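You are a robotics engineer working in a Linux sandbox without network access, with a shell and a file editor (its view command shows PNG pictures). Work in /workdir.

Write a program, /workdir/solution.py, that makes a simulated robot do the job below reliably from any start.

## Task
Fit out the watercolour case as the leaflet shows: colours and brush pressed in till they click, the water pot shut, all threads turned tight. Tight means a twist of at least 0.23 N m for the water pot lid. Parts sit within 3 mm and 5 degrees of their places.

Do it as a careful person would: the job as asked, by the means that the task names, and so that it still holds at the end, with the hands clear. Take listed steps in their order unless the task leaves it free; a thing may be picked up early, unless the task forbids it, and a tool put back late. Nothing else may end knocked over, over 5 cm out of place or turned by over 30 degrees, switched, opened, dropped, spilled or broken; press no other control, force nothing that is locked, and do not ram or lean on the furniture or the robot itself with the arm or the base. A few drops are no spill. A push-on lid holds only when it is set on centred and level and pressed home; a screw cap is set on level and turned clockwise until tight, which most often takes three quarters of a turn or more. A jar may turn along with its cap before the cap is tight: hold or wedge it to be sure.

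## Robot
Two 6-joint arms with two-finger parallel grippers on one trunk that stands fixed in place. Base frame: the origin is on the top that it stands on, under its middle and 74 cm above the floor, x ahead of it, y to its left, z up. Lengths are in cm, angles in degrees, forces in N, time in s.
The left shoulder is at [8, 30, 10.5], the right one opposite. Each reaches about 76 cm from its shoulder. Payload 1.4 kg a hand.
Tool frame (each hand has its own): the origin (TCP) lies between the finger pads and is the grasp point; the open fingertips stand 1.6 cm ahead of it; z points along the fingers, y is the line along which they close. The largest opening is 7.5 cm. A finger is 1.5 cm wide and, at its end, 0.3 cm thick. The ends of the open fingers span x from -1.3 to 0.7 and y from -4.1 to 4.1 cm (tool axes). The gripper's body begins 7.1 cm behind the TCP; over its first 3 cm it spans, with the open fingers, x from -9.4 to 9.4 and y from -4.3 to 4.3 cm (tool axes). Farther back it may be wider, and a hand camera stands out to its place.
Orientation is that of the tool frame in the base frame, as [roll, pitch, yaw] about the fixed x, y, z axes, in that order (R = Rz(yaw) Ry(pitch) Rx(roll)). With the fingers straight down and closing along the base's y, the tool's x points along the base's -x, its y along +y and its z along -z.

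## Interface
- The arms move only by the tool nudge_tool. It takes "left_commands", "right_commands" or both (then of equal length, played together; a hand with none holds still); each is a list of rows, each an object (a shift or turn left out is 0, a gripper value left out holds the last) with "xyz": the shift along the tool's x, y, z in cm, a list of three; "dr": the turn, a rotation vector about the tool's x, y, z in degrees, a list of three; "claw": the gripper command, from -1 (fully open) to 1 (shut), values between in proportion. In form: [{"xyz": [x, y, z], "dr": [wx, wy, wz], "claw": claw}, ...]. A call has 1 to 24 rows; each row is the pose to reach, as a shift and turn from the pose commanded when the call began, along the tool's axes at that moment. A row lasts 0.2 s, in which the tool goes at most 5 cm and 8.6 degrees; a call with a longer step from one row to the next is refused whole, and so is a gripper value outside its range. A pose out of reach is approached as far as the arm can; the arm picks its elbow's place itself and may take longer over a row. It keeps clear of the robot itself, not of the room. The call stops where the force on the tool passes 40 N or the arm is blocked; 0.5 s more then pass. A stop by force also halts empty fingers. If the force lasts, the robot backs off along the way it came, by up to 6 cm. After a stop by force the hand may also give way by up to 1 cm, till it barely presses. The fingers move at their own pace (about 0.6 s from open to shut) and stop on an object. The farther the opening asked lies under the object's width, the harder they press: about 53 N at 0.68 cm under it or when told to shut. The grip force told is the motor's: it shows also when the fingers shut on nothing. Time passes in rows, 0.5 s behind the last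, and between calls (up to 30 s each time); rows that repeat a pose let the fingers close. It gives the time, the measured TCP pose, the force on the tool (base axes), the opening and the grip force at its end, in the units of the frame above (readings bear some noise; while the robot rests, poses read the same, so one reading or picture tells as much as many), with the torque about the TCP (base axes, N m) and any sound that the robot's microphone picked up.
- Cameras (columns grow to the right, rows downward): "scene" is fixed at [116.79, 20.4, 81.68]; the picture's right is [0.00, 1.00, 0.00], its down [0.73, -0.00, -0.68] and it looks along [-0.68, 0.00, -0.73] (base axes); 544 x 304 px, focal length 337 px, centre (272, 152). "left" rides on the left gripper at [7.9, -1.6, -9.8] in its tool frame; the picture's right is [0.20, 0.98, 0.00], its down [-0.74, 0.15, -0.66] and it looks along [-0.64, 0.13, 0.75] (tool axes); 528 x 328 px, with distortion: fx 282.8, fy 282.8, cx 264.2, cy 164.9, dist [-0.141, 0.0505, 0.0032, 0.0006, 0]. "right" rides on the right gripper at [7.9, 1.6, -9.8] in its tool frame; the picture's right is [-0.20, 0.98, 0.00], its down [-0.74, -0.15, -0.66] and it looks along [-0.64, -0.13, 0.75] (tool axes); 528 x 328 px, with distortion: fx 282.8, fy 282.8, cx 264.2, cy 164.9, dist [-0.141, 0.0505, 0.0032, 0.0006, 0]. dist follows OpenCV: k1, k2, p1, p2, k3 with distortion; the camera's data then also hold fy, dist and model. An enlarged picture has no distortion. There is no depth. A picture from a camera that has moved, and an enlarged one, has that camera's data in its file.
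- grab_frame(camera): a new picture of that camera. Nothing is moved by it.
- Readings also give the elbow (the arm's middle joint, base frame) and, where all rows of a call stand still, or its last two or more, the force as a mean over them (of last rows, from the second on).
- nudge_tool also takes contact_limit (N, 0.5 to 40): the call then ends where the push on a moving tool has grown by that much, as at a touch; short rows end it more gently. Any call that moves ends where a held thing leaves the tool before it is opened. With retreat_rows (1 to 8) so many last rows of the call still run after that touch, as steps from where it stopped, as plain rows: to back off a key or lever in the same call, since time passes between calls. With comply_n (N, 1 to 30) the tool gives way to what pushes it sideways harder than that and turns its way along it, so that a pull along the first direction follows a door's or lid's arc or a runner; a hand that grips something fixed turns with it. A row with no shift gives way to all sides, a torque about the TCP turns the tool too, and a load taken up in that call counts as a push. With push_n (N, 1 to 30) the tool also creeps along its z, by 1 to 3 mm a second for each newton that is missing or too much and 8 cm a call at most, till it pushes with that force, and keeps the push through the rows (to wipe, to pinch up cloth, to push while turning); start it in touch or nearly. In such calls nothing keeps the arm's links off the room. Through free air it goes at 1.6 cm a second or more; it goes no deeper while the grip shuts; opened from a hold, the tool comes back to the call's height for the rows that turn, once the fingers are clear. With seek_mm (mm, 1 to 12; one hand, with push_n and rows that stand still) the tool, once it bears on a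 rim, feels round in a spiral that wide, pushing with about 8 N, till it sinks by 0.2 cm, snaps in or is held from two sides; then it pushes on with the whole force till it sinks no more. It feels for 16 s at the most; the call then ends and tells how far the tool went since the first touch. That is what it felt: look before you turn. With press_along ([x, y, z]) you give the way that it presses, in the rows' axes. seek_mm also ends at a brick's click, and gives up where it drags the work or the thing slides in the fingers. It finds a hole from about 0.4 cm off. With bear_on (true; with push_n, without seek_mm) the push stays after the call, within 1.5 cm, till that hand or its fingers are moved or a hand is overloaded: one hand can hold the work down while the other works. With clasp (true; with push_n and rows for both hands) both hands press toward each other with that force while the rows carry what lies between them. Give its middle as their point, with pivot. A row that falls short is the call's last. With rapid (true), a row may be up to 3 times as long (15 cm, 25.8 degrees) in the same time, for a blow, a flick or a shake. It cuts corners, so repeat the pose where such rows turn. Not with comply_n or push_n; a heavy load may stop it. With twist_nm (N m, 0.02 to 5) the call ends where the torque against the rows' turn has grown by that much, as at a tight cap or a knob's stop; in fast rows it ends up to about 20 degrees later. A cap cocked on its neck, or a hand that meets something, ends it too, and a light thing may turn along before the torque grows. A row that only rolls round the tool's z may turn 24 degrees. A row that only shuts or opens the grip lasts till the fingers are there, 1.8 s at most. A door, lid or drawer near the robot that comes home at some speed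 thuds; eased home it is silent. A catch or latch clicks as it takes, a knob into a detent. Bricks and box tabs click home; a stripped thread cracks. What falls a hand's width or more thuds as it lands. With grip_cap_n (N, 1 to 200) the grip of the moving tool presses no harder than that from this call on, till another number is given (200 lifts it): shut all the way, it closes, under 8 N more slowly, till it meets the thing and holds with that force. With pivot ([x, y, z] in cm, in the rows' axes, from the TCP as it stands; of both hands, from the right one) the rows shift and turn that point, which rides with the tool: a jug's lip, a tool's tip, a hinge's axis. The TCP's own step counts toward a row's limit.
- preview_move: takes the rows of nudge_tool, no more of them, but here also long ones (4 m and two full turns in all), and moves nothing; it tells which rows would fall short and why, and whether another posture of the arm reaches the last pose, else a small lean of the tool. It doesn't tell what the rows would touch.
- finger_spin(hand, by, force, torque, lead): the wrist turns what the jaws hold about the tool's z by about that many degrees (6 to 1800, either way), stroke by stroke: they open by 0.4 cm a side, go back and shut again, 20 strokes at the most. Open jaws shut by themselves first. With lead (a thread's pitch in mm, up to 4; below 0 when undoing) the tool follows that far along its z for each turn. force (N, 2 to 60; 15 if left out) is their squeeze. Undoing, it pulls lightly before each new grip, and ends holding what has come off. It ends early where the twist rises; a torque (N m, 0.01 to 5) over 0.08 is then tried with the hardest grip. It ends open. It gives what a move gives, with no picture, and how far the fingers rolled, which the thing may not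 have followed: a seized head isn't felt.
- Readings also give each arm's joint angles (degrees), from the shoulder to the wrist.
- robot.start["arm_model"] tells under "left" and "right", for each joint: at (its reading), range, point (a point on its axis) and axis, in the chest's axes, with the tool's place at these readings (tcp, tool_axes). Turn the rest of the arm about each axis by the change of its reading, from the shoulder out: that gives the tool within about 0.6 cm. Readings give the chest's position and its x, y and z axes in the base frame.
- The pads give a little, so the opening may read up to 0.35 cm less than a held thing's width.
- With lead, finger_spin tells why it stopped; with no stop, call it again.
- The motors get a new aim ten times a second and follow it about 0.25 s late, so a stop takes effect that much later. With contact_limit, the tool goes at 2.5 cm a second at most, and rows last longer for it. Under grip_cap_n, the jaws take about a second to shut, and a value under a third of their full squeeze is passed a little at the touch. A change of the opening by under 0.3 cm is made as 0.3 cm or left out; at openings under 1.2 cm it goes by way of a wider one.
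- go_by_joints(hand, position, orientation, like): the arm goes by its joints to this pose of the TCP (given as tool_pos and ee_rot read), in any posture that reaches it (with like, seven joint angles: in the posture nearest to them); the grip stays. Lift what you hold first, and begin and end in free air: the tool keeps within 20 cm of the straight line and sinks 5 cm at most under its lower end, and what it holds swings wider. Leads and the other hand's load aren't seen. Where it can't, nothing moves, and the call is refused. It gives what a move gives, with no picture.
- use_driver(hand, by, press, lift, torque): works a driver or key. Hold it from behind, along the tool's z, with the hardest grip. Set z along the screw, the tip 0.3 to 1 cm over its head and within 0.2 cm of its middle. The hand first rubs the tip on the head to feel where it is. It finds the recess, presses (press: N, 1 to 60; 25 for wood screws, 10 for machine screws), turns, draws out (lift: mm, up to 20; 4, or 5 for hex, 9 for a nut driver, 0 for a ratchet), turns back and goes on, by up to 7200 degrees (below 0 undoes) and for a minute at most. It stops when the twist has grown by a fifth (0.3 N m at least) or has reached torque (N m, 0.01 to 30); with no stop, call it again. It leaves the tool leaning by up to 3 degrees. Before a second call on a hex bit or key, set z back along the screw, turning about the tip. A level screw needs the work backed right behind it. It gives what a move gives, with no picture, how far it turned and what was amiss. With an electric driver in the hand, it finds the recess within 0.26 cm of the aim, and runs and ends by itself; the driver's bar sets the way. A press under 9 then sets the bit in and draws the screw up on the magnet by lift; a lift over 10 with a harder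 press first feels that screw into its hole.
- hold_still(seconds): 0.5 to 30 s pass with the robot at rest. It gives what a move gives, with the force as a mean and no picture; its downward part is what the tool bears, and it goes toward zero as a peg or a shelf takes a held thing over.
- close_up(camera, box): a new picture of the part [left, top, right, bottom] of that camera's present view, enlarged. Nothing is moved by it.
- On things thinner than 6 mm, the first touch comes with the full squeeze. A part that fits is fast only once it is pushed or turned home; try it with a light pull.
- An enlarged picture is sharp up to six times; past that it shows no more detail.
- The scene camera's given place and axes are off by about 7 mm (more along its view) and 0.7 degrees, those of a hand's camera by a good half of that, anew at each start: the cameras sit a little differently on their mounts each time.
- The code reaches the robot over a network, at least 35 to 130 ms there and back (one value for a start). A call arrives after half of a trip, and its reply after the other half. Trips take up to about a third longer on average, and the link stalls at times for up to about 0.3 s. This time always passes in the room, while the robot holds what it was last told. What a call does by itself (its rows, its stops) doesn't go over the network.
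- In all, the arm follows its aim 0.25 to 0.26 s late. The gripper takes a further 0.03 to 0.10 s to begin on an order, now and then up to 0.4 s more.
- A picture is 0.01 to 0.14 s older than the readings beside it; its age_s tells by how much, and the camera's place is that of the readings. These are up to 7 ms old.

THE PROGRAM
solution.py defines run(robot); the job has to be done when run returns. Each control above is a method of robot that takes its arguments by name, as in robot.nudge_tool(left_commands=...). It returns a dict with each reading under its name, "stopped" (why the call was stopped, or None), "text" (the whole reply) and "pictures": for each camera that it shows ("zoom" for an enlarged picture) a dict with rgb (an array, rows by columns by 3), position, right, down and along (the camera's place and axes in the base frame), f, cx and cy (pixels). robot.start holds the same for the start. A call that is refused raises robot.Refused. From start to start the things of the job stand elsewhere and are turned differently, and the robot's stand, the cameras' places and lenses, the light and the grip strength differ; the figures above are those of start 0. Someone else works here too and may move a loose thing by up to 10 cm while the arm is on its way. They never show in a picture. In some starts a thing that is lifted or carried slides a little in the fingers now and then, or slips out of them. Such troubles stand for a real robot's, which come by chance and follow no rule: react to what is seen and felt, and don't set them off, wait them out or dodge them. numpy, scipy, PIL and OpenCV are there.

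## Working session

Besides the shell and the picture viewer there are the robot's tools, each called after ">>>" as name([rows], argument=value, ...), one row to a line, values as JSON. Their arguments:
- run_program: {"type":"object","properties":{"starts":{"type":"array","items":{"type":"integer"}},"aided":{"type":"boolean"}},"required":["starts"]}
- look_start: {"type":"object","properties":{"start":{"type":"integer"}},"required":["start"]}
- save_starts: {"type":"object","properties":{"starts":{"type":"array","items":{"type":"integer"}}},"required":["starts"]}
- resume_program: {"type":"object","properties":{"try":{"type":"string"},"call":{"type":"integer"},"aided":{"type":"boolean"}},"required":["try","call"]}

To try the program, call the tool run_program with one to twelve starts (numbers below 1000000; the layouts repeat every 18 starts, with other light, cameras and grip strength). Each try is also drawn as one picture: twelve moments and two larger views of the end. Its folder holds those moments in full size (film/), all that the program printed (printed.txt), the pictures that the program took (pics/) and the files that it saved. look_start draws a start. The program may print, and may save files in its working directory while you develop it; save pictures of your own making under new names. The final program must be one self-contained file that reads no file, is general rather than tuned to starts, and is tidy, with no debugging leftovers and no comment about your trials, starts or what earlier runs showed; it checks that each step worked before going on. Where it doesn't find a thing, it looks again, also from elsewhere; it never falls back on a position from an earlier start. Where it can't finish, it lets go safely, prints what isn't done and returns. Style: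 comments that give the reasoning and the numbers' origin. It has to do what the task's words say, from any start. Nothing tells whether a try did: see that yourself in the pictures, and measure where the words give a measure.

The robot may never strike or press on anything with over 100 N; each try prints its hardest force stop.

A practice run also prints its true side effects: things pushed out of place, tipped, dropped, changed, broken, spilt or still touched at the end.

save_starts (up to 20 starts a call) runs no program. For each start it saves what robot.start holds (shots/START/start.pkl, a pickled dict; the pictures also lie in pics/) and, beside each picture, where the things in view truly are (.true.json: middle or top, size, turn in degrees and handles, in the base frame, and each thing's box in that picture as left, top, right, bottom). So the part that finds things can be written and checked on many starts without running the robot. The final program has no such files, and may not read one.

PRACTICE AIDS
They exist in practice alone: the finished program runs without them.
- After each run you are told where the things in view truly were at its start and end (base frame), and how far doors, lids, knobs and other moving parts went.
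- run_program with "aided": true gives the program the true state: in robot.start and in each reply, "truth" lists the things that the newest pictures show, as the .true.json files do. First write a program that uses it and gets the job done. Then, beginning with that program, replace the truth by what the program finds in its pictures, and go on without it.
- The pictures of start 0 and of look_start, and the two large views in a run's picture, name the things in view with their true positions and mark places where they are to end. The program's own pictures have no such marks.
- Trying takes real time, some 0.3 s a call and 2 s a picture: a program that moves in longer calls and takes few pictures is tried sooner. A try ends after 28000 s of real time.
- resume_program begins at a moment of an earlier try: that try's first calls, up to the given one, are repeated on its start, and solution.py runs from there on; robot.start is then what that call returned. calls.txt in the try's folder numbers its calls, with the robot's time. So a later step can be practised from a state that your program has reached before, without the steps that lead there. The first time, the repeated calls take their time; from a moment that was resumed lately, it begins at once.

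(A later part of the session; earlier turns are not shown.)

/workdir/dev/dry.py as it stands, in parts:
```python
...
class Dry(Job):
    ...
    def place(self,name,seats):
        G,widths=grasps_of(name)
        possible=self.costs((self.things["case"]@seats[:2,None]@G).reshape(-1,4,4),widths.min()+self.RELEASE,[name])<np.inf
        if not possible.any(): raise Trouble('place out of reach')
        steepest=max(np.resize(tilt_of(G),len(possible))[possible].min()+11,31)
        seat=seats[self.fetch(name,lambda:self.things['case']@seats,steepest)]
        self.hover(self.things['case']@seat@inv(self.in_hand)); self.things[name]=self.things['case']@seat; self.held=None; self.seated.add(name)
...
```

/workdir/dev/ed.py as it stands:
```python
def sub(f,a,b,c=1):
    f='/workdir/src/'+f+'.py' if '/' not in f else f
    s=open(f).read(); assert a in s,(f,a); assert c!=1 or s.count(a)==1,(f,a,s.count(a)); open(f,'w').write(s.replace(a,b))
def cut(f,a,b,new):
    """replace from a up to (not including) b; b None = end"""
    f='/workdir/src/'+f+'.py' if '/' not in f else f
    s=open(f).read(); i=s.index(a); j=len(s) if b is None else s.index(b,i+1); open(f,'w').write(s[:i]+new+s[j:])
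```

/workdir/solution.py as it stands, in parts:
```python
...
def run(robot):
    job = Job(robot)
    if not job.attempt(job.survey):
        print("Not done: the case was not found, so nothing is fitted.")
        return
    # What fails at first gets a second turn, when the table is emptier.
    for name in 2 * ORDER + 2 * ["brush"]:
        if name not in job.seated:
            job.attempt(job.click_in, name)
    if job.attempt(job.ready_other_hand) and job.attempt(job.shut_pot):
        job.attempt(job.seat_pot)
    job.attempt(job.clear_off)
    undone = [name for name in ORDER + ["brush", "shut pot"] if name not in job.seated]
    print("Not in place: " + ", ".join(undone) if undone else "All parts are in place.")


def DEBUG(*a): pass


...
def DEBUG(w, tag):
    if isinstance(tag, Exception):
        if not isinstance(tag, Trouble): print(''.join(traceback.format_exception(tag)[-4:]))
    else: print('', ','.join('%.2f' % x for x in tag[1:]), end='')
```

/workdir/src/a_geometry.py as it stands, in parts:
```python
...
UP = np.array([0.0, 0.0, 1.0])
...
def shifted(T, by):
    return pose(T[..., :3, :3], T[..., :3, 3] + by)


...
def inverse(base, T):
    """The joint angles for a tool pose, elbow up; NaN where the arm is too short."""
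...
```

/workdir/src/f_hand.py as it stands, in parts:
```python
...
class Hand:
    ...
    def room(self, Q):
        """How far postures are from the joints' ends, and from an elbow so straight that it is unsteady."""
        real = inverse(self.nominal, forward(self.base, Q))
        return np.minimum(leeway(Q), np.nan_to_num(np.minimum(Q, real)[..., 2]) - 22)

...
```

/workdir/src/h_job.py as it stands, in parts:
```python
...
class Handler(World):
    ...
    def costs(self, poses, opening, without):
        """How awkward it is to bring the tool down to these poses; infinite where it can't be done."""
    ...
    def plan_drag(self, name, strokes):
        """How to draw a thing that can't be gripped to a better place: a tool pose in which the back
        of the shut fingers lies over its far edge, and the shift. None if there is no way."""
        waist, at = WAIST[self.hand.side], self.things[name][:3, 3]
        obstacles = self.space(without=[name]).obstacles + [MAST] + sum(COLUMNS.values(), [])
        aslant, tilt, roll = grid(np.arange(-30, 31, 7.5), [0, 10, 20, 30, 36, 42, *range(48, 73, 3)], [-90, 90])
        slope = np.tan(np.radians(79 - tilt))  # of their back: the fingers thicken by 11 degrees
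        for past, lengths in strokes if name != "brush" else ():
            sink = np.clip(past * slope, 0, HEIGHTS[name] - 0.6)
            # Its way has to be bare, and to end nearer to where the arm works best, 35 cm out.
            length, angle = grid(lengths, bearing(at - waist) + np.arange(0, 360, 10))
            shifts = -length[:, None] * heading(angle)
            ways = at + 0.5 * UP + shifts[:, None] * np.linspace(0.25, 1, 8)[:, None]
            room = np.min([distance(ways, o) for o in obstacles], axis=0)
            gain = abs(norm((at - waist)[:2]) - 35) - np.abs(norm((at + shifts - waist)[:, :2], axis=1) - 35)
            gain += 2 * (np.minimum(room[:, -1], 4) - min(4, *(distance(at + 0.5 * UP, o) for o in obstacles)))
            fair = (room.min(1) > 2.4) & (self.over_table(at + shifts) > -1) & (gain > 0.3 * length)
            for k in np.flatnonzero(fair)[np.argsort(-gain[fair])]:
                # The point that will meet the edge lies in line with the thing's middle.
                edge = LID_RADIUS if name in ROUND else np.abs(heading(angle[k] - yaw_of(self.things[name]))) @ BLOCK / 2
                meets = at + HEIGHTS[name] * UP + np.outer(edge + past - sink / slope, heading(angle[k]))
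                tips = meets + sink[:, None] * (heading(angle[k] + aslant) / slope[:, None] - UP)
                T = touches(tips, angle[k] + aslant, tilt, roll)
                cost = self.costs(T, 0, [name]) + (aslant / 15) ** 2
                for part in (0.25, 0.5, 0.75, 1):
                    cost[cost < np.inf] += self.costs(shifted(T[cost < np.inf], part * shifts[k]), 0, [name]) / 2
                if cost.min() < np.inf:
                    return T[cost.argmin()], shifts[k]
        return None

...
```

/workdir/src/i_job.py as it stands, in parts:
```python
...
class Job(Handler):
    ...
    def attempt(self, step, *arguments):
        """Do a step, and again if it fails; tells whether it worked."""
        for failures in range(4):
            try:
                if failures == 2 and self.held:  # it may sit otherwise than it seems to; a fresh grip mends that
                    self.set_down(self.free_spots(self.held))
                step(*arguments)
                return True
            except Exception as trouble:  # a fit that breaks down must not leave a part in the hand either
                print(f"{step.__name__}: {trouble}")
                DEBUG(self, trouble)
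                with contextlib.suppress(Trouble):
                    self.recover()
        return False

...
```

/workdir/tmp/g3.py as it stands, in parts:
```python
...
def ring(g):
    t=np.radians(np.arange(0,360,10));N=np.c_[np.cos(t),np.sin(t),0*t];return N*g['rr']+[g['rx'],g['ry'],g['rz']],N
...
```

```bash
cd /workdir && cat > tmp/ed1.py <<'E'
import sys; sys.path.insert(0,'dev')
from ed import *
sub('h_job','''        for past, lengths in strokes if name != "brush" else ():
''','''        # Where there is a choice, keep off a full stretch: there the hand is up to 2 cm from its readings.
        for ease, (past, lengths) in itertools.product((8, 0), strokes if name != "brush" else ()):
''')
sub('h_job','''                cost = self.costs(T, 0, [name]) + (aslant / 15) ** 2
''','''                cost = self.costs(T, 0, [name]) + (aslant / 15) ** 2
                cost[self.hand.room(inverse(self.hand.base, shifted(T, self.RISE * UP))) < ease] = np.inf
''')
sub('i_job','''        for failures in range(4):
            try:
                if failures == 2 and self.held:''','''        for failures in range(6):
            try:
                if failures in (2, 4) and self.held:''')
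E
python3 tmp/ed1.py; cat dev/dry.py | head -60; timeout 550 ./py dev/dry.py 0 2 5 8 9 12 15 | cut -c1-260
```

```text
# planner-only runs: things are teleported, ways are planned but nothing is seen or felt
from dev.lib import *
class Dry(Job):
    def say(self,*a): self.log.append(' '.join(str(x) for x in a))
    def goto(self,T): self.travel(inverse(self.hand.base,T))
    def travel(self,q,margin=2.0):
        if leeway(q)<0: raise Trouble('reach')
        way=self.space().route(self.hand.q,q,margin); self.put(q)
    def put(self,q):
        h=self.hand; h.read=q-joint_errors(h.errors,q,h.sense)
    def hover(self,T): self.goto(shifted(T,self.RISE*UP)); return True
    def refind(self,name): return True
    def look(self): self.seen=set()
    def see_leaflet(self): self.say('LEAFLET', self.face(carry(self.things["leaflet"], [0, 4, 8]), (32, 40)))
    def pick(self,name,G,width):
        self.hand.opening=width+self.OPEN
        if not self.approach(name,G): raise Trouble('approach')
        if tilt_of(self.things[name]@G)>31: self.say(name,'t%.0f'%tilt_of(self.things[name]@G))
        del self.things[name]; self.held,self.in_hand=name,inv(G); self.hand.opening=self.width=width
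    def set_down(self,spots):
        k=self.best_goal(shifted(spots,0.4*UP))
        if k is None: raise Trouble('no spot')
        self.hover(spots[k]@inv(self.in_hand)); self.say('down',self.held); self.things[self.held]=spots[k]; self.held=None
    def drag(self,name,T,shift):
        self.hand.opening=0
        if not self.approach(name,inv(self.things[name])@T): raise Trouble('approach')
        self.say('drag',name,'r%.0f t%.0f L%.0f'%(norm(self.things[name][:2,3]-WAIST[self.hand.side][:2]),tilt_of(T),norm(shift)))
        self.things[name]=shifted(self.things[name],shift); self.put(inverse(self.hand.base,shifted(T,shift+4*UP)))
    def place(self,name,seats):
        G,widths=grasps_of(name)
        possible=self.costs((self.things["case"]@seats[:2,None]@G).reshape(-1,4,4),widths.min()+self.RELEASE,[name])<np.inf
        if not possible.any(): raise Trouble('place out of reach')
        steepest=max(np.resize(tilt_of(G),len(possible))[possible].min()+11,31)
        seat=seats[self.fetch(name,lambda:self.things['case']@seats,steepest)]
        self.hover(self.things['case']@seat@inv(self.in_hand)); self.things[name]=self.things['case']@seat; self.held=None; self.seated.add(name)
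    def lid(self):
        def turns(pot): return self.turns_at(level(*pot[:2,3]),['pot','lid'])
        if len(turns(self.things['pot']))<14:
            spots=self.free_spots('pot').reshape(-1,12,4,4); room=np.array([len(turns(s[0])) for s in spots]); spots=spots[room>=min(room.max(),16)].reshape(-1,4,4)
            self.fetch('pot',lambda:spots); self.set_down(spots)
        self.fetch('lid',lambda:level(*self.things['pot'][:2,3],LID_SET,CLOCKWISE[::3]),1)
        self.in_hand=self.in_hand@level(0,0,0,yaw_of(inv(self.in_hand)@pose(FINGERS_DOWN)))
        az=turns(self.things['pot'])[1:-1]; self.say('turns',len(az))
        self.goto(level(*self.things['pot'][:2,3],11.5,az[0])@inv(self.in_hand)); del self.things['pot']
        self.held,self.in_hand='shut pot',self.in_hand@level(0,0,-LID_SHUT)
        pot,az=self.meeting()
        with self.other_hand(): self.goto(pot@POT_GRASP@STAND_OFF)
        self.goto(pot@level(0,0,0,az[0])@inv(self.in_hand))
        with self.other_hand(): self.tuck()
        self.set_down(self.free_spots('shut pot')); self.place('shut pot',level(*RING,np.arange(0,360,30)))
def world(s,P=None):
    w=Dry(Fake(s)); P=P or truth_of(LAYOUTS[s]); P.setdefault('rest',upright(P['brush'])); w.things=P; w.log=[]
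    w.hand,w.other=sorted(w.hands.values(),key=lambda h:norm(P['case'][:3,3]-WAIST[h.side]))
    for h in w.hands.values():
        h.errors=LIKELY.copy(); h.sense=np.zeros(6)
        h.settle=lambda T,within=0,h=h: (w.put(inverse(h.base,T)),0)[1]; h.move=h.settle
    w.outline_table()
    with w.other_hand(): w.tuck()
    return w
def play(w):
0 drag pink r64 t42 L8; pink t35; brown t40; down brown; drag blue r76 t72 L4; drag blue r73 t69 L12; blue t40; down blue; down pot; lid t40; down lid; turns 22; down shut pot (3s)
2 drag pink r68 t60 L3; drag pink r65 t51 L4; drag pink r61 t36 L4; pink t35; brown t40; down brown; LEAFLET True; drag blue r71 t60 L4; drag blue r68 t51 L12; pot t40; down pot; drag lid r66 t48 L12; down lid; turns 23; down shut pot (11s)
5 drag pink r66 t51 L12; pink t40; down pink; brown t35; drag blue r70 t54 L12; blue t40; down blue; down pot; lid t35; down lid; turns 22; down shut pot (2s)
8 drag pink r64 t42 L12; brown t40; down brown; drag blue r68 t48 L12; blue t40; down blue; down pot; lid t40; down lid; turns 23; down shut pot (2s)
9 LEAFLET True; pink t45; down pink; drag blue r73 t69 L12; blue t40; down blue; down pot; lid t45; down lid; turns 23; down shut pot (16s)
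12 drag pink r68 t48 L12; drag brown r66 t42 L12; drag blue r76 t72 L3; drag blue r74 t69 L12; drag blue r66 t42 L12; down pot; drag lid r66 t48 L12; down lid; turns 22; down shut pot (4s)
15 drag pink r65 t48 L12; pink t35; drag brown r58 t42 L12; LEAFLET True; drag blue r68 t48 L12; down pot; lid t45; down lid; turns 23; down shut pot (22s)
```

```bash
cd /workdir && cat src/a_geometry.py src/c1_view.py
```

```text
import contextlib
import itertools

import cv2
import numpy as np
from scipy.ndimage import gaussian_filter1d, map_coordinates
from scipy.optimize import least_squares, linear_sum_assignment
from scipy.spatial.transform import Rotation

# ======================================================================================
# Geometry. Lengths are in cm, angles in degrees; a pose is a 4x4 matrix, and most of the
# helpers also take stacks of them.
# ======================================================================================

inv, norm = np.linalg.inv, np.linalg.norm
UP = np.array([0.0, 0.0, 1.0])


class Trouble(Exception):
    """A step did not work; the message says which."""


def rot(axis, angle):
    """Rotation about the x, y or z axis (0, 1, 2)."""
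    c, s = np.cos(np.radians(angle)), np.sin(np.radians(angle))
    i, j = (axis + 1) % 3, (axis + 2) % 3
    R = np.zeros(np.shape(angle) + (3, 3))
    R[..., axis, axis] = 1
    R[..., i, i], R[..., j, j], R[..., j, i], R[..., i, j] = c, c, s, -s
    return R


def pose(R=np.eye(3), p=(0, 0, 0)):
    T = np.zeros(np.broadcast_shapes(np.shape(R)[:-2], np.shape(p)[:-1]) + (4, 4))
    T[..., :3, :3], T[..., :3, 3], T[..., 3, 3] = R, p, 1
    return T


def level(x, y, z=0.0, yaw=0.0):
    """An upright pose."""
    return pose(rot(2, yaw), np.stack(np.broadcast_arrays(x, y, z), -1))


def twist(x):
    """The pose of a shift x[:3] and a rotation vector x[3:6]."""
    return pose(cv2.Rodrigues(np.radians(np.asarray(x[3:6], float)))[0], x[:3])


def untwist(T):
    return np.concatenate([T[..., :3, 3], Rotation.from_matrix(T[..., :3, :3]).as_rotvec(degrees=True)], -1)


def carry(T, points):
    """Points (n, 3) or one point of the frame T, in the frame that T is given in."""
    points = np.asarray(points, float)
    if points.ndim == 1:
        return T[..., :3, :3] @ points + T[..., :3, 3]
    return points @ np.swapaxes(T[..., :3, :3], -1, -2) + T[..., None, :3, 3]


def shifted(T, by):
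    return pose(T[..., :3, :3], T[..., :3, 3] + by)


def between(A, B, parts):
    """Poses at these parts of the straight way from A to B."""
    turn = Rotation.from_matrix(B[:3, :3] @ A[:3, :3].T).as_rotvec()
    parts = np.asarray(parts, float)[:, None]
    return pose(Rotation.from_rotvec(turn * parts).as_matrix() @ A[:3, :3],
                A[:3, 3] + (B[:3, 3] - A[:3, 3]) * parts)


def bearing(v):
    return np.degrees(np.arctan2(v[..., 1], v[..., 0]))


def yaw_of(T):
    return bearing(T[..., :3, 0])


def upright(T):
    """The pose on the table under T."""
    return level(*T[:2, 3], 0, yaw_of(T))


def lean_of(T):
    return np.degrees(np.arccos(np.clip(T[..., 2, 2], -1, 1)))


def wrap(angle, period=360):
    return (angle + period / 2) % period - period / 2


def heading(angle):
    return rot(2, angle)[..., 0]


def grid(*axes):
    """All combinations of the values, as one flat array for each axis."""
    return [a.ravel() for a in np.meshgrid(*(np.asarray(a, float) for a in axes), indexing="ij")]


# The arm's links and joint ranges, as robot.start["arm_model"] gives them. The six joints are
# counted so that both arms share one model: waist, shoulder, elbow, wrist pitch, yaw and roll.
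MIRROR = {"left": -1, "right": 1}
WAIST = {"left": np.array([6.0, 30.0, 10.5]), "right": np.array([6.0, -30.0, 10.5])}
SHOULDER, UPPER_ARM, FOREARM = np.array([2.0, 0, 0]), 26.4, np.array([24.5, 0, 6.0])
WRIST_LINK, WRIST_TO_TCP = np.array([0, 0, -7.4]), np.array([4.4, 0, 16.625])
LOWEST = np.array([-148, -88, 13.8, -88, -88, -118])  # at 13.8 the elbow is straight
HIGHEST = np.array([148, 118, 175, 88, 88, 118])
FINGERS_DOWN = np.diag([-1.0, 1.0, -1.0])


def tool(point, azimuth, tilt=0.0, roll=0.0):
    """A tool pose: the fingers lean by tilt toward azimuth. At roll 0 they close along a level
    line and the camera rides on the side away from azimuth."""
    return pose(rot(2, azimuth) @ rot(1, -np.asarray(tilt)) @ FINGERS_DOWN @ rot(2, roll), point)


def links(base, q):
    """Shoulder, elbow and wrist points and the tool pose, for an arm with its waist at base."""
    q = np.moveaxis(np.asarray(q, float), -1, 0)
    waist = base[:3, :3] @ rot(2, q[0])
    shoulder = base[:3, 3] + waist @ SHOULDER
    elbow = shoulder + waist @ rot(1, q[1]) @ (UP * UPPER_ARM)
    wrist = elbow + waist @ rot(1, q[1] + q[2] - 90) @ FOREARM
    pitched = waist @ rot(1, q[1] + q[2] + q[3] - 180)
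    R = pitched @ rot(0, -q[4]) @ FINGERS_DOWN @ rot(2, q[5])
    return shoulder, elbow, wrist, pose(R, wrist + pitched @ WRIST_LINK + R @ WRIST_TO_TCP)


def forward(base, q):
    return links(base, q)[3]


def inverse(base, T):
    """The joint angles for a tool pose, elbow up; NaN where the arm is too short."""
    T = inv(base) @ T
    R = T[..., :3, :3]
    w = T[..., :3, 3] - R @ WRIST_TO_TCP
    waist = bearing(w)
    B = rot(2, -waist) @ R @ FINGERS_DOWN
    pitch = np.degrees(np.arctan2(B[..., 0, 2], B[..., 2, 2]))
    yaw = np.degrees(np.arcsin(np.clip(B[..., 1, 2], -1, 1)))
    roll = -np.degrees(np.arctan2(B[..., 1, 0], B[..., 1, 1]))
    w = (rot(2, -waist) @ w[..., None])[..., 0] - SHOULDER - rot(1, pitch) @ WRIST_LINK
    a, b = UPPER_ARM, norm(FOREARM)
    cosine = ((w ** 2).sum(-1) - a * a - b * b) / (2 * a * b)
    bend = np.arccos(np.where(np.abs(cosine) <= 1, cosine, np.nan))
    shoulder = np.degrees(np.arctan2(w[..., 0], w[..., 2])
                          - np.arctan2(b * np.sin(bend), a + b * np.cos(bend)))
    elbow = np.degrees(bend + np.arctan2(FOREARM[2], FOREARM[0]))
    return np.stack([waist, shoulder, elbow, wrap(pitch + 180 - shoulder - elbow), yaw, roll], -1)


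def leeway(q):
    """How far the nearest joint is from the end of its range; negative when out of reach."""
    return np.nan_to_num(np.minimum(q - LOWEST, HIGHEST - q), nan=-99).min(-1)


def jacobian(base, q):
    """The TCP's shift and turn (base axes) for one degree of each joint, a column each."""
    T, moved = forward(base, q), forward(base, q + 0.01 * np.eye(6))
    return untwist(pose(moved[:, :3, :3] @ T[:3, :3].T, moved[:, :3, 3] - T[:3, 3])).T / 0.01


# ======================================================================================
# Seeing
# ======================================================================================

class View:
    """A picture with its camera, whose pose T is in the base frame."""

    def __init__(self, picture):
        self.rgb = np.ascontiguousarray(picture["rgb"], np.float32)
        self.size = np.array(self.rgb.shape[1::-1])
        u, _, v = np.linalg.svd(np.array([picture["right"], picture["down"], picture["along"]]).T)
        self.T = pose(u @ v, picture["position"])
        self.f = np.array([picture["f"], picture.get("fy", picture["f"])])
        self.centre = np.array([picture["cx"], picture["cy"]]) - 0.5  # pixels count from their middle
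        self.dist = np.array(picture.get("dist", [0] * 5), float)
        self.blocked = np.zeros(self.rgb.shape[:2], bool)

    def block(self, centres, radii):
        """Mark the pixels that these balls cover."""
        mask = self.blocked.astype(np.uint8)
        for centre, radius in zip(centres, radii):
            cv2.circle(mask, np.clip(self.pixels(centre), -9999, 9999).astype(int).tolist(), int(radius * self.scale(centre)), 1, -1)
        self.blocked = mask > 0

    @property
    def eye(self):
        return self.T[:3, 3]

    def pixels(self, points):
        """Where points of the base frame show; far off the picture if they are out of sight."""
        p = (points - self.eye) @ self.T[:3, :3]
        depth = np.maximum(p[..., 2], 1e-3)
        x, y = p[..., 0] / depth, p[..., 1] / depth
        r = np.minimum(x * x + y * y, 2.5)  # the lens's polynomial holds only in its field
        k1, k2, p1, p2, k3 = self.dist
        g = 1 + r * (k1 + r * (k2 + r * k3))
        return np.stack([x * g + 2 * p1 * x * y + p2 * (r + 2 * x * x),
                         y * g + 2 * p2 * x * y + p1 * (r + 2 * y * y)], -1) * self.f + self.centre

    def rays(self, pixels):
        K = np.array([[self.f[0], 0, self.centre[0]], [0, self.f[1], self.centre[1]], [0, 0, 1]])
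        flat = cv2.undistortPointsIter(np.array(pixels, float).reshape(-1, 1, 2), K, self.dist, None,
                                       None, (cv2.TERM_CRITERIA_COUNT, 12, 0))[:, 0]
        return (np.c_[flat, np.ones(len(flat))] @ self.T[:3, :3].T).reshape(*np.shape(pixels)[:-1], 3)

    def on_plane(self, pixels, height):
        """The points at this height that the pixels show."""
        rays = self.rays(pixels)
        return self.eye + rays * ((height - self.eye[2]) / np.minimum(rays[..., 2:], -1e-3))

    def shows(self, points, border=0):
        at = self.pixels(points)
        return ((at >= border) & (at <= self.size - 1 - border)).all(-1)

    def sample(self, pixels, image=None):
        """The colours (or the values of another image) at these pixels; NaN off the picture."""
        image = self.rgb if image is None else image
        at = pixels.reshape(-1, 2).T[::-1]
        planes = [map_coordinates(plane, at, order=1, cval=np.nan)
                  for plane in np.moveaxis(np.atleast_3d(image), -1, 0)]
        return np.stack(planes, -1).reshape(pixels.shape[:-1] + image.shape[2:])

    def scale(self, point):
        """Pixels per cm at a point, across the line of sight."""
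        return self.f[0] / max((point - self.eye) @ self.T[:3, 2], 1.0)


def around(T, reach, step, turn=0, turn_step=1):
    """Upright poses on a grid round T."""
    span, turns = np.arange(-reach, reach + 1e-6, step), np.arange(-turn, turn + 1e-6, turn_step)
    x, y, yaw = grid(span, span, turns)
    return T @ level(x, y, 0, yaw)


def leaflet_marks():
    """Points of the leaflet's frame, and how blue it is there: white 1, tan 0.55, brown 0.1. It
    carries six pictures and a title; blue tells its white from these and from the table alike."""
    x, z = grid(np.arange(-20, 21, 2), np.arange(-3, 30, 2))
    blue = np.where(z < 0, 0.55, 1.0)
    for across, up, width, height, slant, shade in (
            (-13.6, 19.2, 11, 5.2, -11, 0.1), (0, 18.8, 11, 5.6, -11, 0.55), (13.6, 19.0, 11, 5.2, -11, 0.55),
            (-13.4, 5.2, 11, 5.2, -11, 0.55), (0.1, 6.9, 11, 5.2, -11, 0.1), (13.7, 6.4, 12.6, 7, 0, 0.1),
            (-5.2, 29, 29, 2, 0, 0.65)):
        inside = np.abs(np.c_[x - across, z - up] @ rot(2, slant)[:2, :2]) - [width / 2, height / 2]
        blue += (shade - 1) * np.clip(0.5 - inside.max(1) / 2, 0, 1)
    return np.where(z[:, None] < 0, np.c_[x, z, 0 * x], np.c_[x, 0 * x, z] @ rot(0, -LEAFLET_LEAN).T), blue


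def find_leaflet(views, guesses):
    """The leaflet's best pose near the guesses, and how well it matches (1 at best)."""
    points, blue = leaflet_marks()
    middle = carry(guesses[len(guesses) // 2], UP * 12)

    def plane(view):
        """The view's blue, blurred by 0.7 cm, without the arms and the dark grey fingers and mast."""
        grey = (view.rgb.max(2) < 80) & (np.ptp(view.rgb, axis=2) < 16)
        known = (~grey & ~view.blocked).astype(np.float32)
        total, weight = (cv2.GaussianBlur(a, (0, 0), 0.7 * view.f[0] / norm(middle - view.eye))
                         for a in (view.rgb[..., 2] * known, known))
        return np.where(weight > 0.6, total / np.maximum(weight, 0.6), np.nan)

    def match(poses):
        """The correlation with the marks, weighted by how many of them each view shows."""
        total, counts = 0, 0
        for view, image in zip(views, planes):
            seen = view.sample(view.pixels(carry(poses, points)), image)
            known = ~np.isnan(seen)
            known &= (carry(inv(poses @ pose(rot(0, -LEAFLET_LEAN))), view.eye)[:, 1] < 0)[:, None]
            count, seen = known.sum(1, keepdims=True), np.nan_to_num(seen) * known
            a = (seen - seen.sum(1, keepdims=True) / np.maximum(count, 1)) * known
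            b = (blue - (blue * known).sum(1, keepdims=True) / np.maximum(count, 1)) * known
            total += count[:, 0] * (a * b).sum(1) / np.sqrt(((a * a).sum(1) + 2e4) * ((b * b).sum(1) + 0.5))
            counts += count[:, 0]
        return total / (counts + 40)

    planes = [plane(view) for view in views]
    scores = np.concatenate([match(part) for part in np.array_split(guesses, len(guesses) // 2000 + 1)])
    near = np.concatenate([around(guesses[k], 1.5, 0.5, 6, 2) for k in np.argsort(-scores)[:8]])
    scores = match(near)
    return near[scores.argmax()], scores.max()
```

```bash
cd /workdir && sed -n '172,232p;276,340p' src/c2_find.py; cat src/e_plan.py
```

```text
# What is dark about the lid (all of it) and the pot (its mouth): circles, as (radius, height).
DARK = {"lid": [(LID_RADIUS, 0.0), (LID_RADIUS, LID_HEIGHT)], "pot": [(MOUTH_RADIUS, POT_HEIGHT)],
        "shut pot": [(LID_RADIUS, LID_SHUT), (LID_RADIUS, LID_SHUT + LID_HEIGHT)]}


def silhouette(view, T, name):
    """The points of the dark circles that lie on their common outline, and the outline's area."""
    spokes = heading(np.arange(0, 360, 10))
    points = np.concatenate([radius * spokes + UP * z for radius, z in DARK[name]])
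    at = view.pixels(carry(T, points)).astype(np.float32)
    hull = cv2.convexHull(at, returnPoints=False)[:, 0]
    return points[hull], cv2.contourArea(at[hull])


def fit_round(view, T, name, spread, reach):
    middle = UP * np.mean([z for _, z in DARK[name]])
    # The lid's side mirrors the table. Against the pot it is dark only in blue, in which the shade on the table is dark too.
    image, gain, step = (view.rgb[..., 2:], 1.6, 30) if name == "shut pot" else (view.rgb[..., 1:2], 2, 40)

    def edges(T, window):
        points = silhouette(view, T, name)[0]
        at, across = across_outline(view, T, points, np.cross(UP, points), 0 * points + middle)
        inner = np.median(np.nan_to_num(view.sample(view.pixels(carry(T, (points + middle) / 2)), image)))
        return points, across, *scan(view, at, across, window, [inner], [gain * inner + step], image)

    # The pot's rim, 0.2 cm wide, shines in some places and is dark in others.
    return Fit(view, T, edges, spread, reach, max(0.13 * view.scale(T[:3, 3]) * (name == "pot"), 1))


def redness(view):
    """Low for the brush's red handle, high for wood, white and dark things."""
    return 255 * (view.rgb[..., 1:2] + 12) / (view.rgb[..., :1] + 12)


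def fit_brush(view, T, spread, reach):
    """Fit the red handle: its two long sides, where it is a plain cylinder, and both its ends."""
    image, axis = redness(view), UP * BRUSH_RADIUS
    along = np.outer(np.linspace(BRUSH_ENDS[0] + 2.8, HANDLE_END - 0.4, 16), [1, 0, 0]) + axis

    def edges(T, window):
        eye = carry(inv(T), view.eye)
        side = np.cross([1, 0, 0], eye - axis)
        side /= norm(side)
        front = np.cross(side, [1, 0, 0])
        # At each end the outline follows the rim's near half, or the far half if that end faces the camera.
        rim = [np.cos(a) * front + np.sin(a) * side for a in np.radians([-30, -15, 0, 15, 30])]
        ends = [(x * np.eye(3)[0] + axis + radius * np.array(rim) * far, x * 0.9)
                for x, radius, far in ((BRUSH_ENDS[0], 0.45, -1 if eye[0] < BRUSH_ENDS[0] else 1),
                                       (HANDLE_END, BRUSH_RADIUS, 1))]
        points = np.concatenate([along + BRUSH_RADIUS * side, along - BRUSH_RADIUS * side] + [p for p, _ in ends])
        tangents = np.r_[np.tile([1, 0, 0], (32, 1)), np.tile(np.cross([1, 0, 0], rim), (2, 1))]
        inside = np.concatenate([along, along] + [p * [0, 1, 1] + [x, 0, 0] for p, x in ends])
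        at, across = across_outline(view, T, points, tangents, inside)
        inner = np.percentile(np.nan_to_num(view.sample(view.pixels(carry(T, along)), image), nan=255), 20)
        return points, across, *scan(view, at, across, window, [inner], [inner + 110], image)

    return Fit(view, T, edges, spread, reach)


def spots(view, image, thresholds, height, areas):


def find_round(view, hidden, names, known):
    """Which of these round things stand on the table, as (name, pose, misfit). From straight
    above the lid looks like the pot's mouth; their known poses then tell them apart."""
    def rank(fit):
        name, T, misfit = fit
        return misfit - 0.5 * (name in known and norm(known[name][:2, 3] - T[:2, 3]) < 1.5)

    found = []
    for contour, flat in spots(view, view.rgb.max(2), (45, 65, 90, 115), 1.0, (5, 45)):
        area, fits = cv2.contourArea(contour), []
        if area < 0.9 * cv2.contourArea(cv2.convexHull(contour)):
            continue
        for name in names:
            height = np.mean([z for _, z in DARK[name]])
            top = view.on_plane(np.array(cv2.minAreaRect(contour)[0]), height)
            T = level(top[0], top[1])
            if abs(np.log(area / silhouette(view, T, name)[1])) < 0.3 and not hidden(top):
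                fit = fit_round(view, T, name, (1, 1, 0.025 * view.eye[2], 0, 0, 0), 3)
                if fit.share > 0.75 and fit.strain < 5:
                    fits.append((name, grounded(view, fit.T, height), fit.error + 1 - fit.share + 0.05 * fit.strain))
        found += sorted(fits, key=rank)[:1]
    return found


def shows_hair(view, T):
    """Whether the brush's hair is where this pose puts it: brown, and darker than both its sides."""
    x, y = grid([6.8, 7.2, 7.6], [0, -1.3, 1.3])
    hair, left, right = view.sample(view.pixels(carry(T, np.c_[x, y, 0 * x + BRUSH_RADIUS]))).reshape(3, 3, 3).mean(0)
    return hair[0] > 1.3 * hair[2] and hair[1] < 0.75 * left[1] and hair[1] < 0.75 * right[1]


def find_brush(view, hidden, height):
    """The brush, if it lies this high, as (name, pose, misfit)."""
    found, length = [], HANDLE_END - BRUSH_ENDS[0]
    for _, flat in spots(view, redness(view)[..., 0], (90, 110, 130), height + BRUSH_RADIUS, (8, 32)):
        centre, sides, angle = cv2.minAreaRect(flat)
        if abs(max(sides) / length - 1) > 0.18 or min(sides) > 2.8 or hidden(np.r_[centre, height + BRUSH_RADIUS]):
            continue
        for turn in (0, 180):
            T = level(*centre, height, angle + 90 * (sides[0] < sides[1]) + turn) @ level(-(HANDLE_END + BRUSH_ENDS[0]) / 2, 0)
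            fit = fit_brush(view, T, (1, 1, 0.5, 0, 0.5, 5), 4)
            if fit.share > 0.6 and shows_hair(view, fit.T):
                found.append(("brush", grounded(view, fit.T, BRUSH_RADIUS, height), 1 - fit.share))
    return found


def find_foot_plates(view):
    """The shift in pixels that lays the outlines of the arms' dark foot plates onto the picture."""
    points, normals = rectangle(FOOT_PLATE, (4, 10))
    inner, outer = (view.pixels(np.concatenate([points + k * normals + at * [1, 1, 0] + 0.5 * UP for at in WAIST.values()]))
                    for k in (-0.7, 0.7))
    shifts = np.array(grid(*[np.arange(-16, 16.1, 0.5)] * 2)).T  # three times the camera's 0.7 degrees
    inner, outer = (view.sample(at + shifts[:, None]) for at in (inner, outer))
    wood = np.clip((outer[..., 0] - outer[..., 2]) / 40, 0, 1)
    score = np.nansum(np.clip(outer[..., 0] / (inner[..., 0] + 20) - 1, 0, 1) * wood, axis=1)
    return shifts[(score - (shifts ** 2).sum(1) / 100).argmax()]


# ======================================================================================
# Keeping clear: the robot keeps its arms off itself, but not off the room.
# ======================================================================================

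CAMERA_IN_TOOL = {side: np.array([7.85, 1.6 * sign, -9.75]) for side, sign in MIRROR.items()}
# Balls (x, thickness, z, radius) along the two edges of a finger, from pictures of the hand: it
# is a flat triangle, straight on the camera's side and spreading to x = -9.4 on the other.
FINGER = np.array([[0.45, 0.15, 1.3, 0.2], [0.45, 0.25, 0.3, 0.3], [0.4, 0.35, -0.8, 0.4],
                   [0.3, 0.55, -2.2, 0.6], [0.0, 0.9, -4.0, 1.0], [-0.3, 1.2, -6.0, 1.3],
                   [-0.3, 0.15, 1.3, 0.2], [-0.9, 0.25, 0.3, 0.3], [-1.5, 0.35, -0.8, 0.4],
                   [-2.4, 0.55, -2.2, 0.6], [-4.2, 0.9, -4.0, 1.0], [-6.0, 1.2, -5.8, 1.3],
                   [-8.2, 1.2, -6.5, 1.3]])
RAIL = np.array([[x, y, -8.5, 1.4] for x in (-7.5, -4, -0.5) for y in (-2.9, 2.9)])
MOTOR = np.array([[-4.4, 0, z, 3.2] for z in (-11, -14, -17, -20)])
# The robot's own fixed parts: the mast between the arms, and each arm's column and foot plate.
MAST = solid(pose(), (0, 0, 10), (0, 0, 10), 5.5)
COLUMNS = {side: [solid(pose(), (*at[:2], 7), (0, 0, 7), 6.0),
                  solid(pose(), (*at[:2], 1), (*FOOT_PLATE / 2, 1))] for side, at in WAIST.items()}


def hand_balls(side, opening):
    """Balls in the tool frame that cover a hand; the twelve at the fingers' ends come first."""
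    fingers = np.concatenate([(FINGER + [0, opening / 2, 0, 0]) * [1, s, 1, 1] for s in (1, -1)])
    fingers = fingers[np.argsort(fingers[:, 2] < -1, kind="stable")]
    camera = CAMERA_IN_TOOL[side]
    stalk = [[*(camera + k * (np.array([-2, 0, -13]) - camera)), r]
             for k, r in ((0, 1.6), (0.35, 1.0), (0.65, 1.0))]
    return np.concatenate([fingers, RAIL, MOTOR, stalk])


def arm_balls(base, q, balls):
    """Centres and radii of the hand's balls, then of nine along the arm, in the base frame."""
    shoulder, elbow, wrist, T = links(base, q)
    along = [elbow + k * (wrist - elbow) for k in (1, 0.8, 0.6, 0.4, 0.2, 0)]
    along += [shoulder + k * (elbow - shoulder) for k in (0.8, 0.6, 0.4)]
    return (np.concatenate([carry(T, balls[:, :3]), np.stack(along, -2)], -2),
            np.r_[balls[:, 3], 4.2, 4, 4, 4.5, 5, 5, 4, 4, 4])


def distance(points, obstacle):
    to_box, half, radius, margin = obstacle
    d = np.abs(carry(to_box, points)) - half
    across = np.hypot(np.maximum(d[..., 0], 0), np.maximum(d[..., 1], 0)) - radius
    across += np.minimum(np.maximum(d[..., 0], d[..., 1]), 0)
    return (np.hypot(np.maximum(across, 0), np.maximum(d[..., 2], 0))
            + np.minimum(np.maximum(across, d[..., 2]), 0) - margin)


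class Space:
    """What one arm, with a given opening and load, has to keep clear of."""

    def __init__(self, hand, opening, obstacles, other, load=None):
        self.side, self.base, self.obstacles = hand.side, hand.base, obstacles
        self.other_arm = other and arm_balls(other.base, other.q, hand_balls(other.side, other.opening))
        self.balls = hand_balls(hand.side, opening)
        self.fine = 12  # the balls that do the work, and so may come close
        if load is not None:
            self.balls, self.fine = np.concatenate([load, self.balls]), 12 + len(load)

    def gaps(self, q):
        """For each posture, the clearance of the fingertips with the load, and of the rest."""
        q = np.atleast_2d(q)
        result = np.full((2, len(q)), -99.0)
        valid = np.flatnonzero(leeway(q) >= 0)
        for part in np.array_split(valid, len(valid) // 500 + 1) if len(valid) else ():
            points, radii = arm_balls(self.base, q[part], self.balls)
            gap = points[..., 2].copy()
            for obstacle in self.obstacles + [MAST]:
                gap = np.minimum(gap, distance(points, obstacle))
            for side, column in COLUMNS.items():
                n = len(self.balls) if side == self.side else len(radii)
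                for obstacle in column:
                    gap[:, :n] = np.minimum(gap[:, :n], distance(points[:, :n], obstacle))
            # Its own upper arm is in the way of the hand when the arm is folded.
            n = len(self.balls)
            own = norm(points[:, :n, None] - points[:, None, -3:], axis=-1).min(-1) - 3.5
            gap[:, :n] = np.minimum(gap[:, :n], own)
            if self.other_arm and norm(points[:, ::4, None] - self.other_arm[0][::3], axis=-1).min() < 30:
                centres, sizes = self.other_arm
                gap = np.minimum(gap, (norm(points[:, :, None] - centres, axis=-1) - sizes).min(-1))
            gap -= radii
            result[:, part] = gap[:, :self.fine].min(1), gap[:, self.fine:].min(1)
        return result

    def gap(self, q):
        return self.gaps(q).min(0)

    def dense(self, corners):
        """A way through these postures, in steps of 3 degrees at the most."""
        way = [corners[0][None]]
        for a, b in zip(corners, corners[1:]):
            way.append(np.linspace(a, b, int(np.abs(b - a).max() / 3) + 2)[1:])
        return np.concatenate(way)

    def route(self, start, goal, margin):
        """A way between two postures that keeps the margin. Where an end of it lies closer to
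        something than that, the way has to draw off from there steadily."""
        ends = np.array([start, goal])
        tips, end_gaps = forward(self.base, ends)[:, :3, 3], self.gaps(ends)

        def clear(way):
            away = norm(forward(self.base, way)[:, None, :3, 3] - tips, axis=-1)
            need = (end_gaps[:, None] - 0.3 + 0.15 * away).min(-1)
            return (self.gaps(way) >= np.minimum(need, margin)).all()

        straight = self.dense([start, goal])
        arch = np.sin(np.linspace(0, np.pi, len(straight)))[:, None] ** 0.7 * UP
        for height in (0, 2, 4, 7, 11):
            way = inverse(self.base, shifted(forward(self.base, straight), height * arch))
            way = straight if height == 0 else self.dense(way) if way[:, 2].min() > min(*ends[:, 2], 45) - 1 else None
            if way is not None and clear(way):
                return way
        # Else two trees of postures grow toward each other. They stay between the waist angles
        # of the ends, give or take 12 degrees, and fold the arm rather than stretch it, since
        # furniture beside the table is not known.
        low = np.maximum(np.minimum(*ends) - [12, 50, 30, 60, 30, 60], LOWEST + 4)
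        high = np.minimum(np.maximum(*ends) + [12, 5, 40, 30, 30, 60], HIGHEST - 4)
        rng = np.random.default_rng(0)
        trees, weight = ([[start]], [[goal]]), np.array([1, 1, 1, 0.6, 0.5, 0.3])

        def grow(tree, toward, step):
            branch = tree[norm((np.array([b[-1] for b in tree]) - toward) * weight, axis=1).argmin()]
            move = toward - branch[-1]
            new = branch[-1] + move * min(1, step / max(norm(move * weight), 1e-6))
            if clear(self.dense([branch[-1], new])):
                tree.append(branch + [new])
                return True
            return False

        for turn in range(1500):
            one, other = trees[turn % 2], trees[1 - turn % 2]
            if grow(one, rng.uniform(low, high), rng.uniform(8, 30)) and grow(other, one[-1][-1], 999):
                corners, way = trees[0][-1] + trees[1][-1][-2::-1], [start]
                while len(corners) > 1:
                    far = next(k for k in range(len(corners) - 1, 0, -1)
                               if k == 1 or clear(self.dense([corners[0], corners[k]])))
                    corners = corners[far:]
                    way.append(corners[0])
                return self.dense(way)
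        raise Trouble("no clear way for the arm")
```

```bash
cd /workdir && cat > tmp/ed1.py <<'E'
import sys; sys.path.insert(0,'dev')
from ed import *
sub('a_geometry','import contextlib\n','''"""Fit out the watercolour case.

The fixed camera gives a rough map. The arm nearer to the case then calibrates itself on the
pattern of the case's wells, and does the job in the leaflet's order: it presses in the colours and
the brush till they click, screws the lid on the pot, tightens it while the other hand holds the
pot, and stands the pot in its ring. Each part is found anew with the hand's camera just before it
is taken, and is looked at in the fingers before it is set down.
"""
import contextlib
''')
sub('a_geometry','least_squares, linear_sum_assignment','least_squares')
sub('i_job','''    print("Not in place: " + ", ".join(undone) if undone else "All parts are in place.")
''','''    if not job.tight:
        print("Not done: the pot's lid is not on tight.")
    print("Not in place: " + ", ".join(undone) if undone else "All parts are in place.")
''')
E
grep -c linear_sum src/*.py | grep -v :0; python3 tmp/ed1.py
cat > mkfinal <<'E'
#!/bin/sh
cd /workdir; cat src/*.py | grep -v 'DEBUG(' | python3 -c "import sys; print(sys.stdin.read().rstrip())" > solution.py; python3 -m py_compile solution.py
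E
chmod +x mkfinal; ./mkfinal; python3 - <<'E'
import ast,re,collections
s=open('/workdir/solution.py').read(); t=ast.parse(s)
c=collections.Counter(re.findall(r'[A-Za-z_]\w*',re.sub(r'#.*','',s)))
defs=set()
for n in ast.walk(t):
    if isinstance(n,(ast.FunctionDef,ast.ClassDef)): defs.add(n.name)
    if isinstance(n,ast.Name) and isinstance(n.ctx,ast.Store): defs.add(n.id)
    if isinstance(n,ast.Attribute) and isinstance(n.ctx,ast.Store): defs.add(n.attr)
    if isinstance(n,ast.arg): defs.add(n.arg)
print([d for d in defs if c[d]<2])
for f in ast.walk(t):
    if isinstance(f,ast.FunctionDef):
        st={n.id for n in ast.walk(f) if isinstance(n,ast.Name) and isinstance(n.ctx,ast.Store)}|{a.arg for a in f.args.args}
        ld={n.id for n in ast.walk(f) if isinstance(n,ast.Name) and isinstance(n.ctx,ast.Load)}
        if st-ld-{'_','self'}: print(f.name,st-ld-{'_','self'})
L=s.splitlines(); print(len(L),sum(len(l)>120 for l in L),sum(len(l)>130 for l in L),max(map(len,L)))
E
grep -n -i "trial\|earlier\|start[s ]\|tried\b" solution.py | grep '#\|"""' | cut -c1-170; grep -n "options\|covariance" solution.py | cut -c1-140
```

```text
src/a_geometry.py:1
['__getattr__', 'covariance']
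find_round {'flat'}
2238 35 9 142
911:HOME = np.array([0.0, 25, 75, 80, 0, 0])  # the posture that the arms start in
490:        self.covariance = (inv(H + np.eye(7)) * np.outer(spread, spread))[:6, :6]
1042:    def command(self, aims, **options):
1055:            stopped = self.robot.nudge_tool(**{self.side + "_commands": rows}, **options)["stopped"]
1073:    def follow(self, way, pace=1.0, press=0.0, **options):
1095:        stopped = self.command(np.array(aims + aims[-1:]), **options)
1162:    def set_opening(self, opening, **options):
1164:        self.command([self.aims], **options)
```

```bash
cd /workdir && ls && wc -l solution.py src/* && cat mkfinal && grep -n "covariance\|\*\*options" src/*.py && awk 'length>130 {print FILENAME": "FNR": "length}' src/*.py
```

```text
__pycache__
dev
mk
mkfinal
pics
py
runs
shots
solution.py
src
start0
tmp
  2238 solution.py
   172 src/a_geometry.py
    68 src/b_things.py
   122 src/c1_view.py
   333 src/c2_find.py
    56 src/c3_held.py
   142 src/e_plan.py
   271 src/f_hand.py
   326 src/g_world.py
   344 src/h_job.py
   411 src/i_job.py
  4483 total
#!/bin/sh
cd /workdir; cat src/*.py | grep -v 'DEBUG(' | python3 -c "import sys; print(sys.stdin.read().rstrip())" > solution.py; python3 -m py_compile solution.py
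src/c2_find.py:128:        self.covariance = (inv(H + np.eye(7)) * np.outer(spread, spread))[:6, :6]
src/f_hand.py:149:    def command(self, aims, **options):
src/f_hand.py:162:            stopped = self.robot.nudge_tool(**{self.side + "_commands": rows}, **options)["stopped"]
src/f_hand.py:180:    def follow(self, way, pace=1.0, press=0.0, **options):
src/f_hand.py:202:        stopped = self.command(np.array(aims + aims[-1:]), **options)
src/f_hand.py:269:    def set_opening(self, opening, **options):
src/f_hand.py:271:        self.command([self.aims], **options)
src/c1_view.py: 24: 133
src/c3_held.py: 38: 141
src/f_hand.py: 186: 140
src/g_world.py: 128: 135
src/h_job.py: 90: 132
src/h_job.py: 166: 142
src/i_job.py: 38: 138
src/i_job.py: 252: 131
src/i_job.py: 287: 132
```

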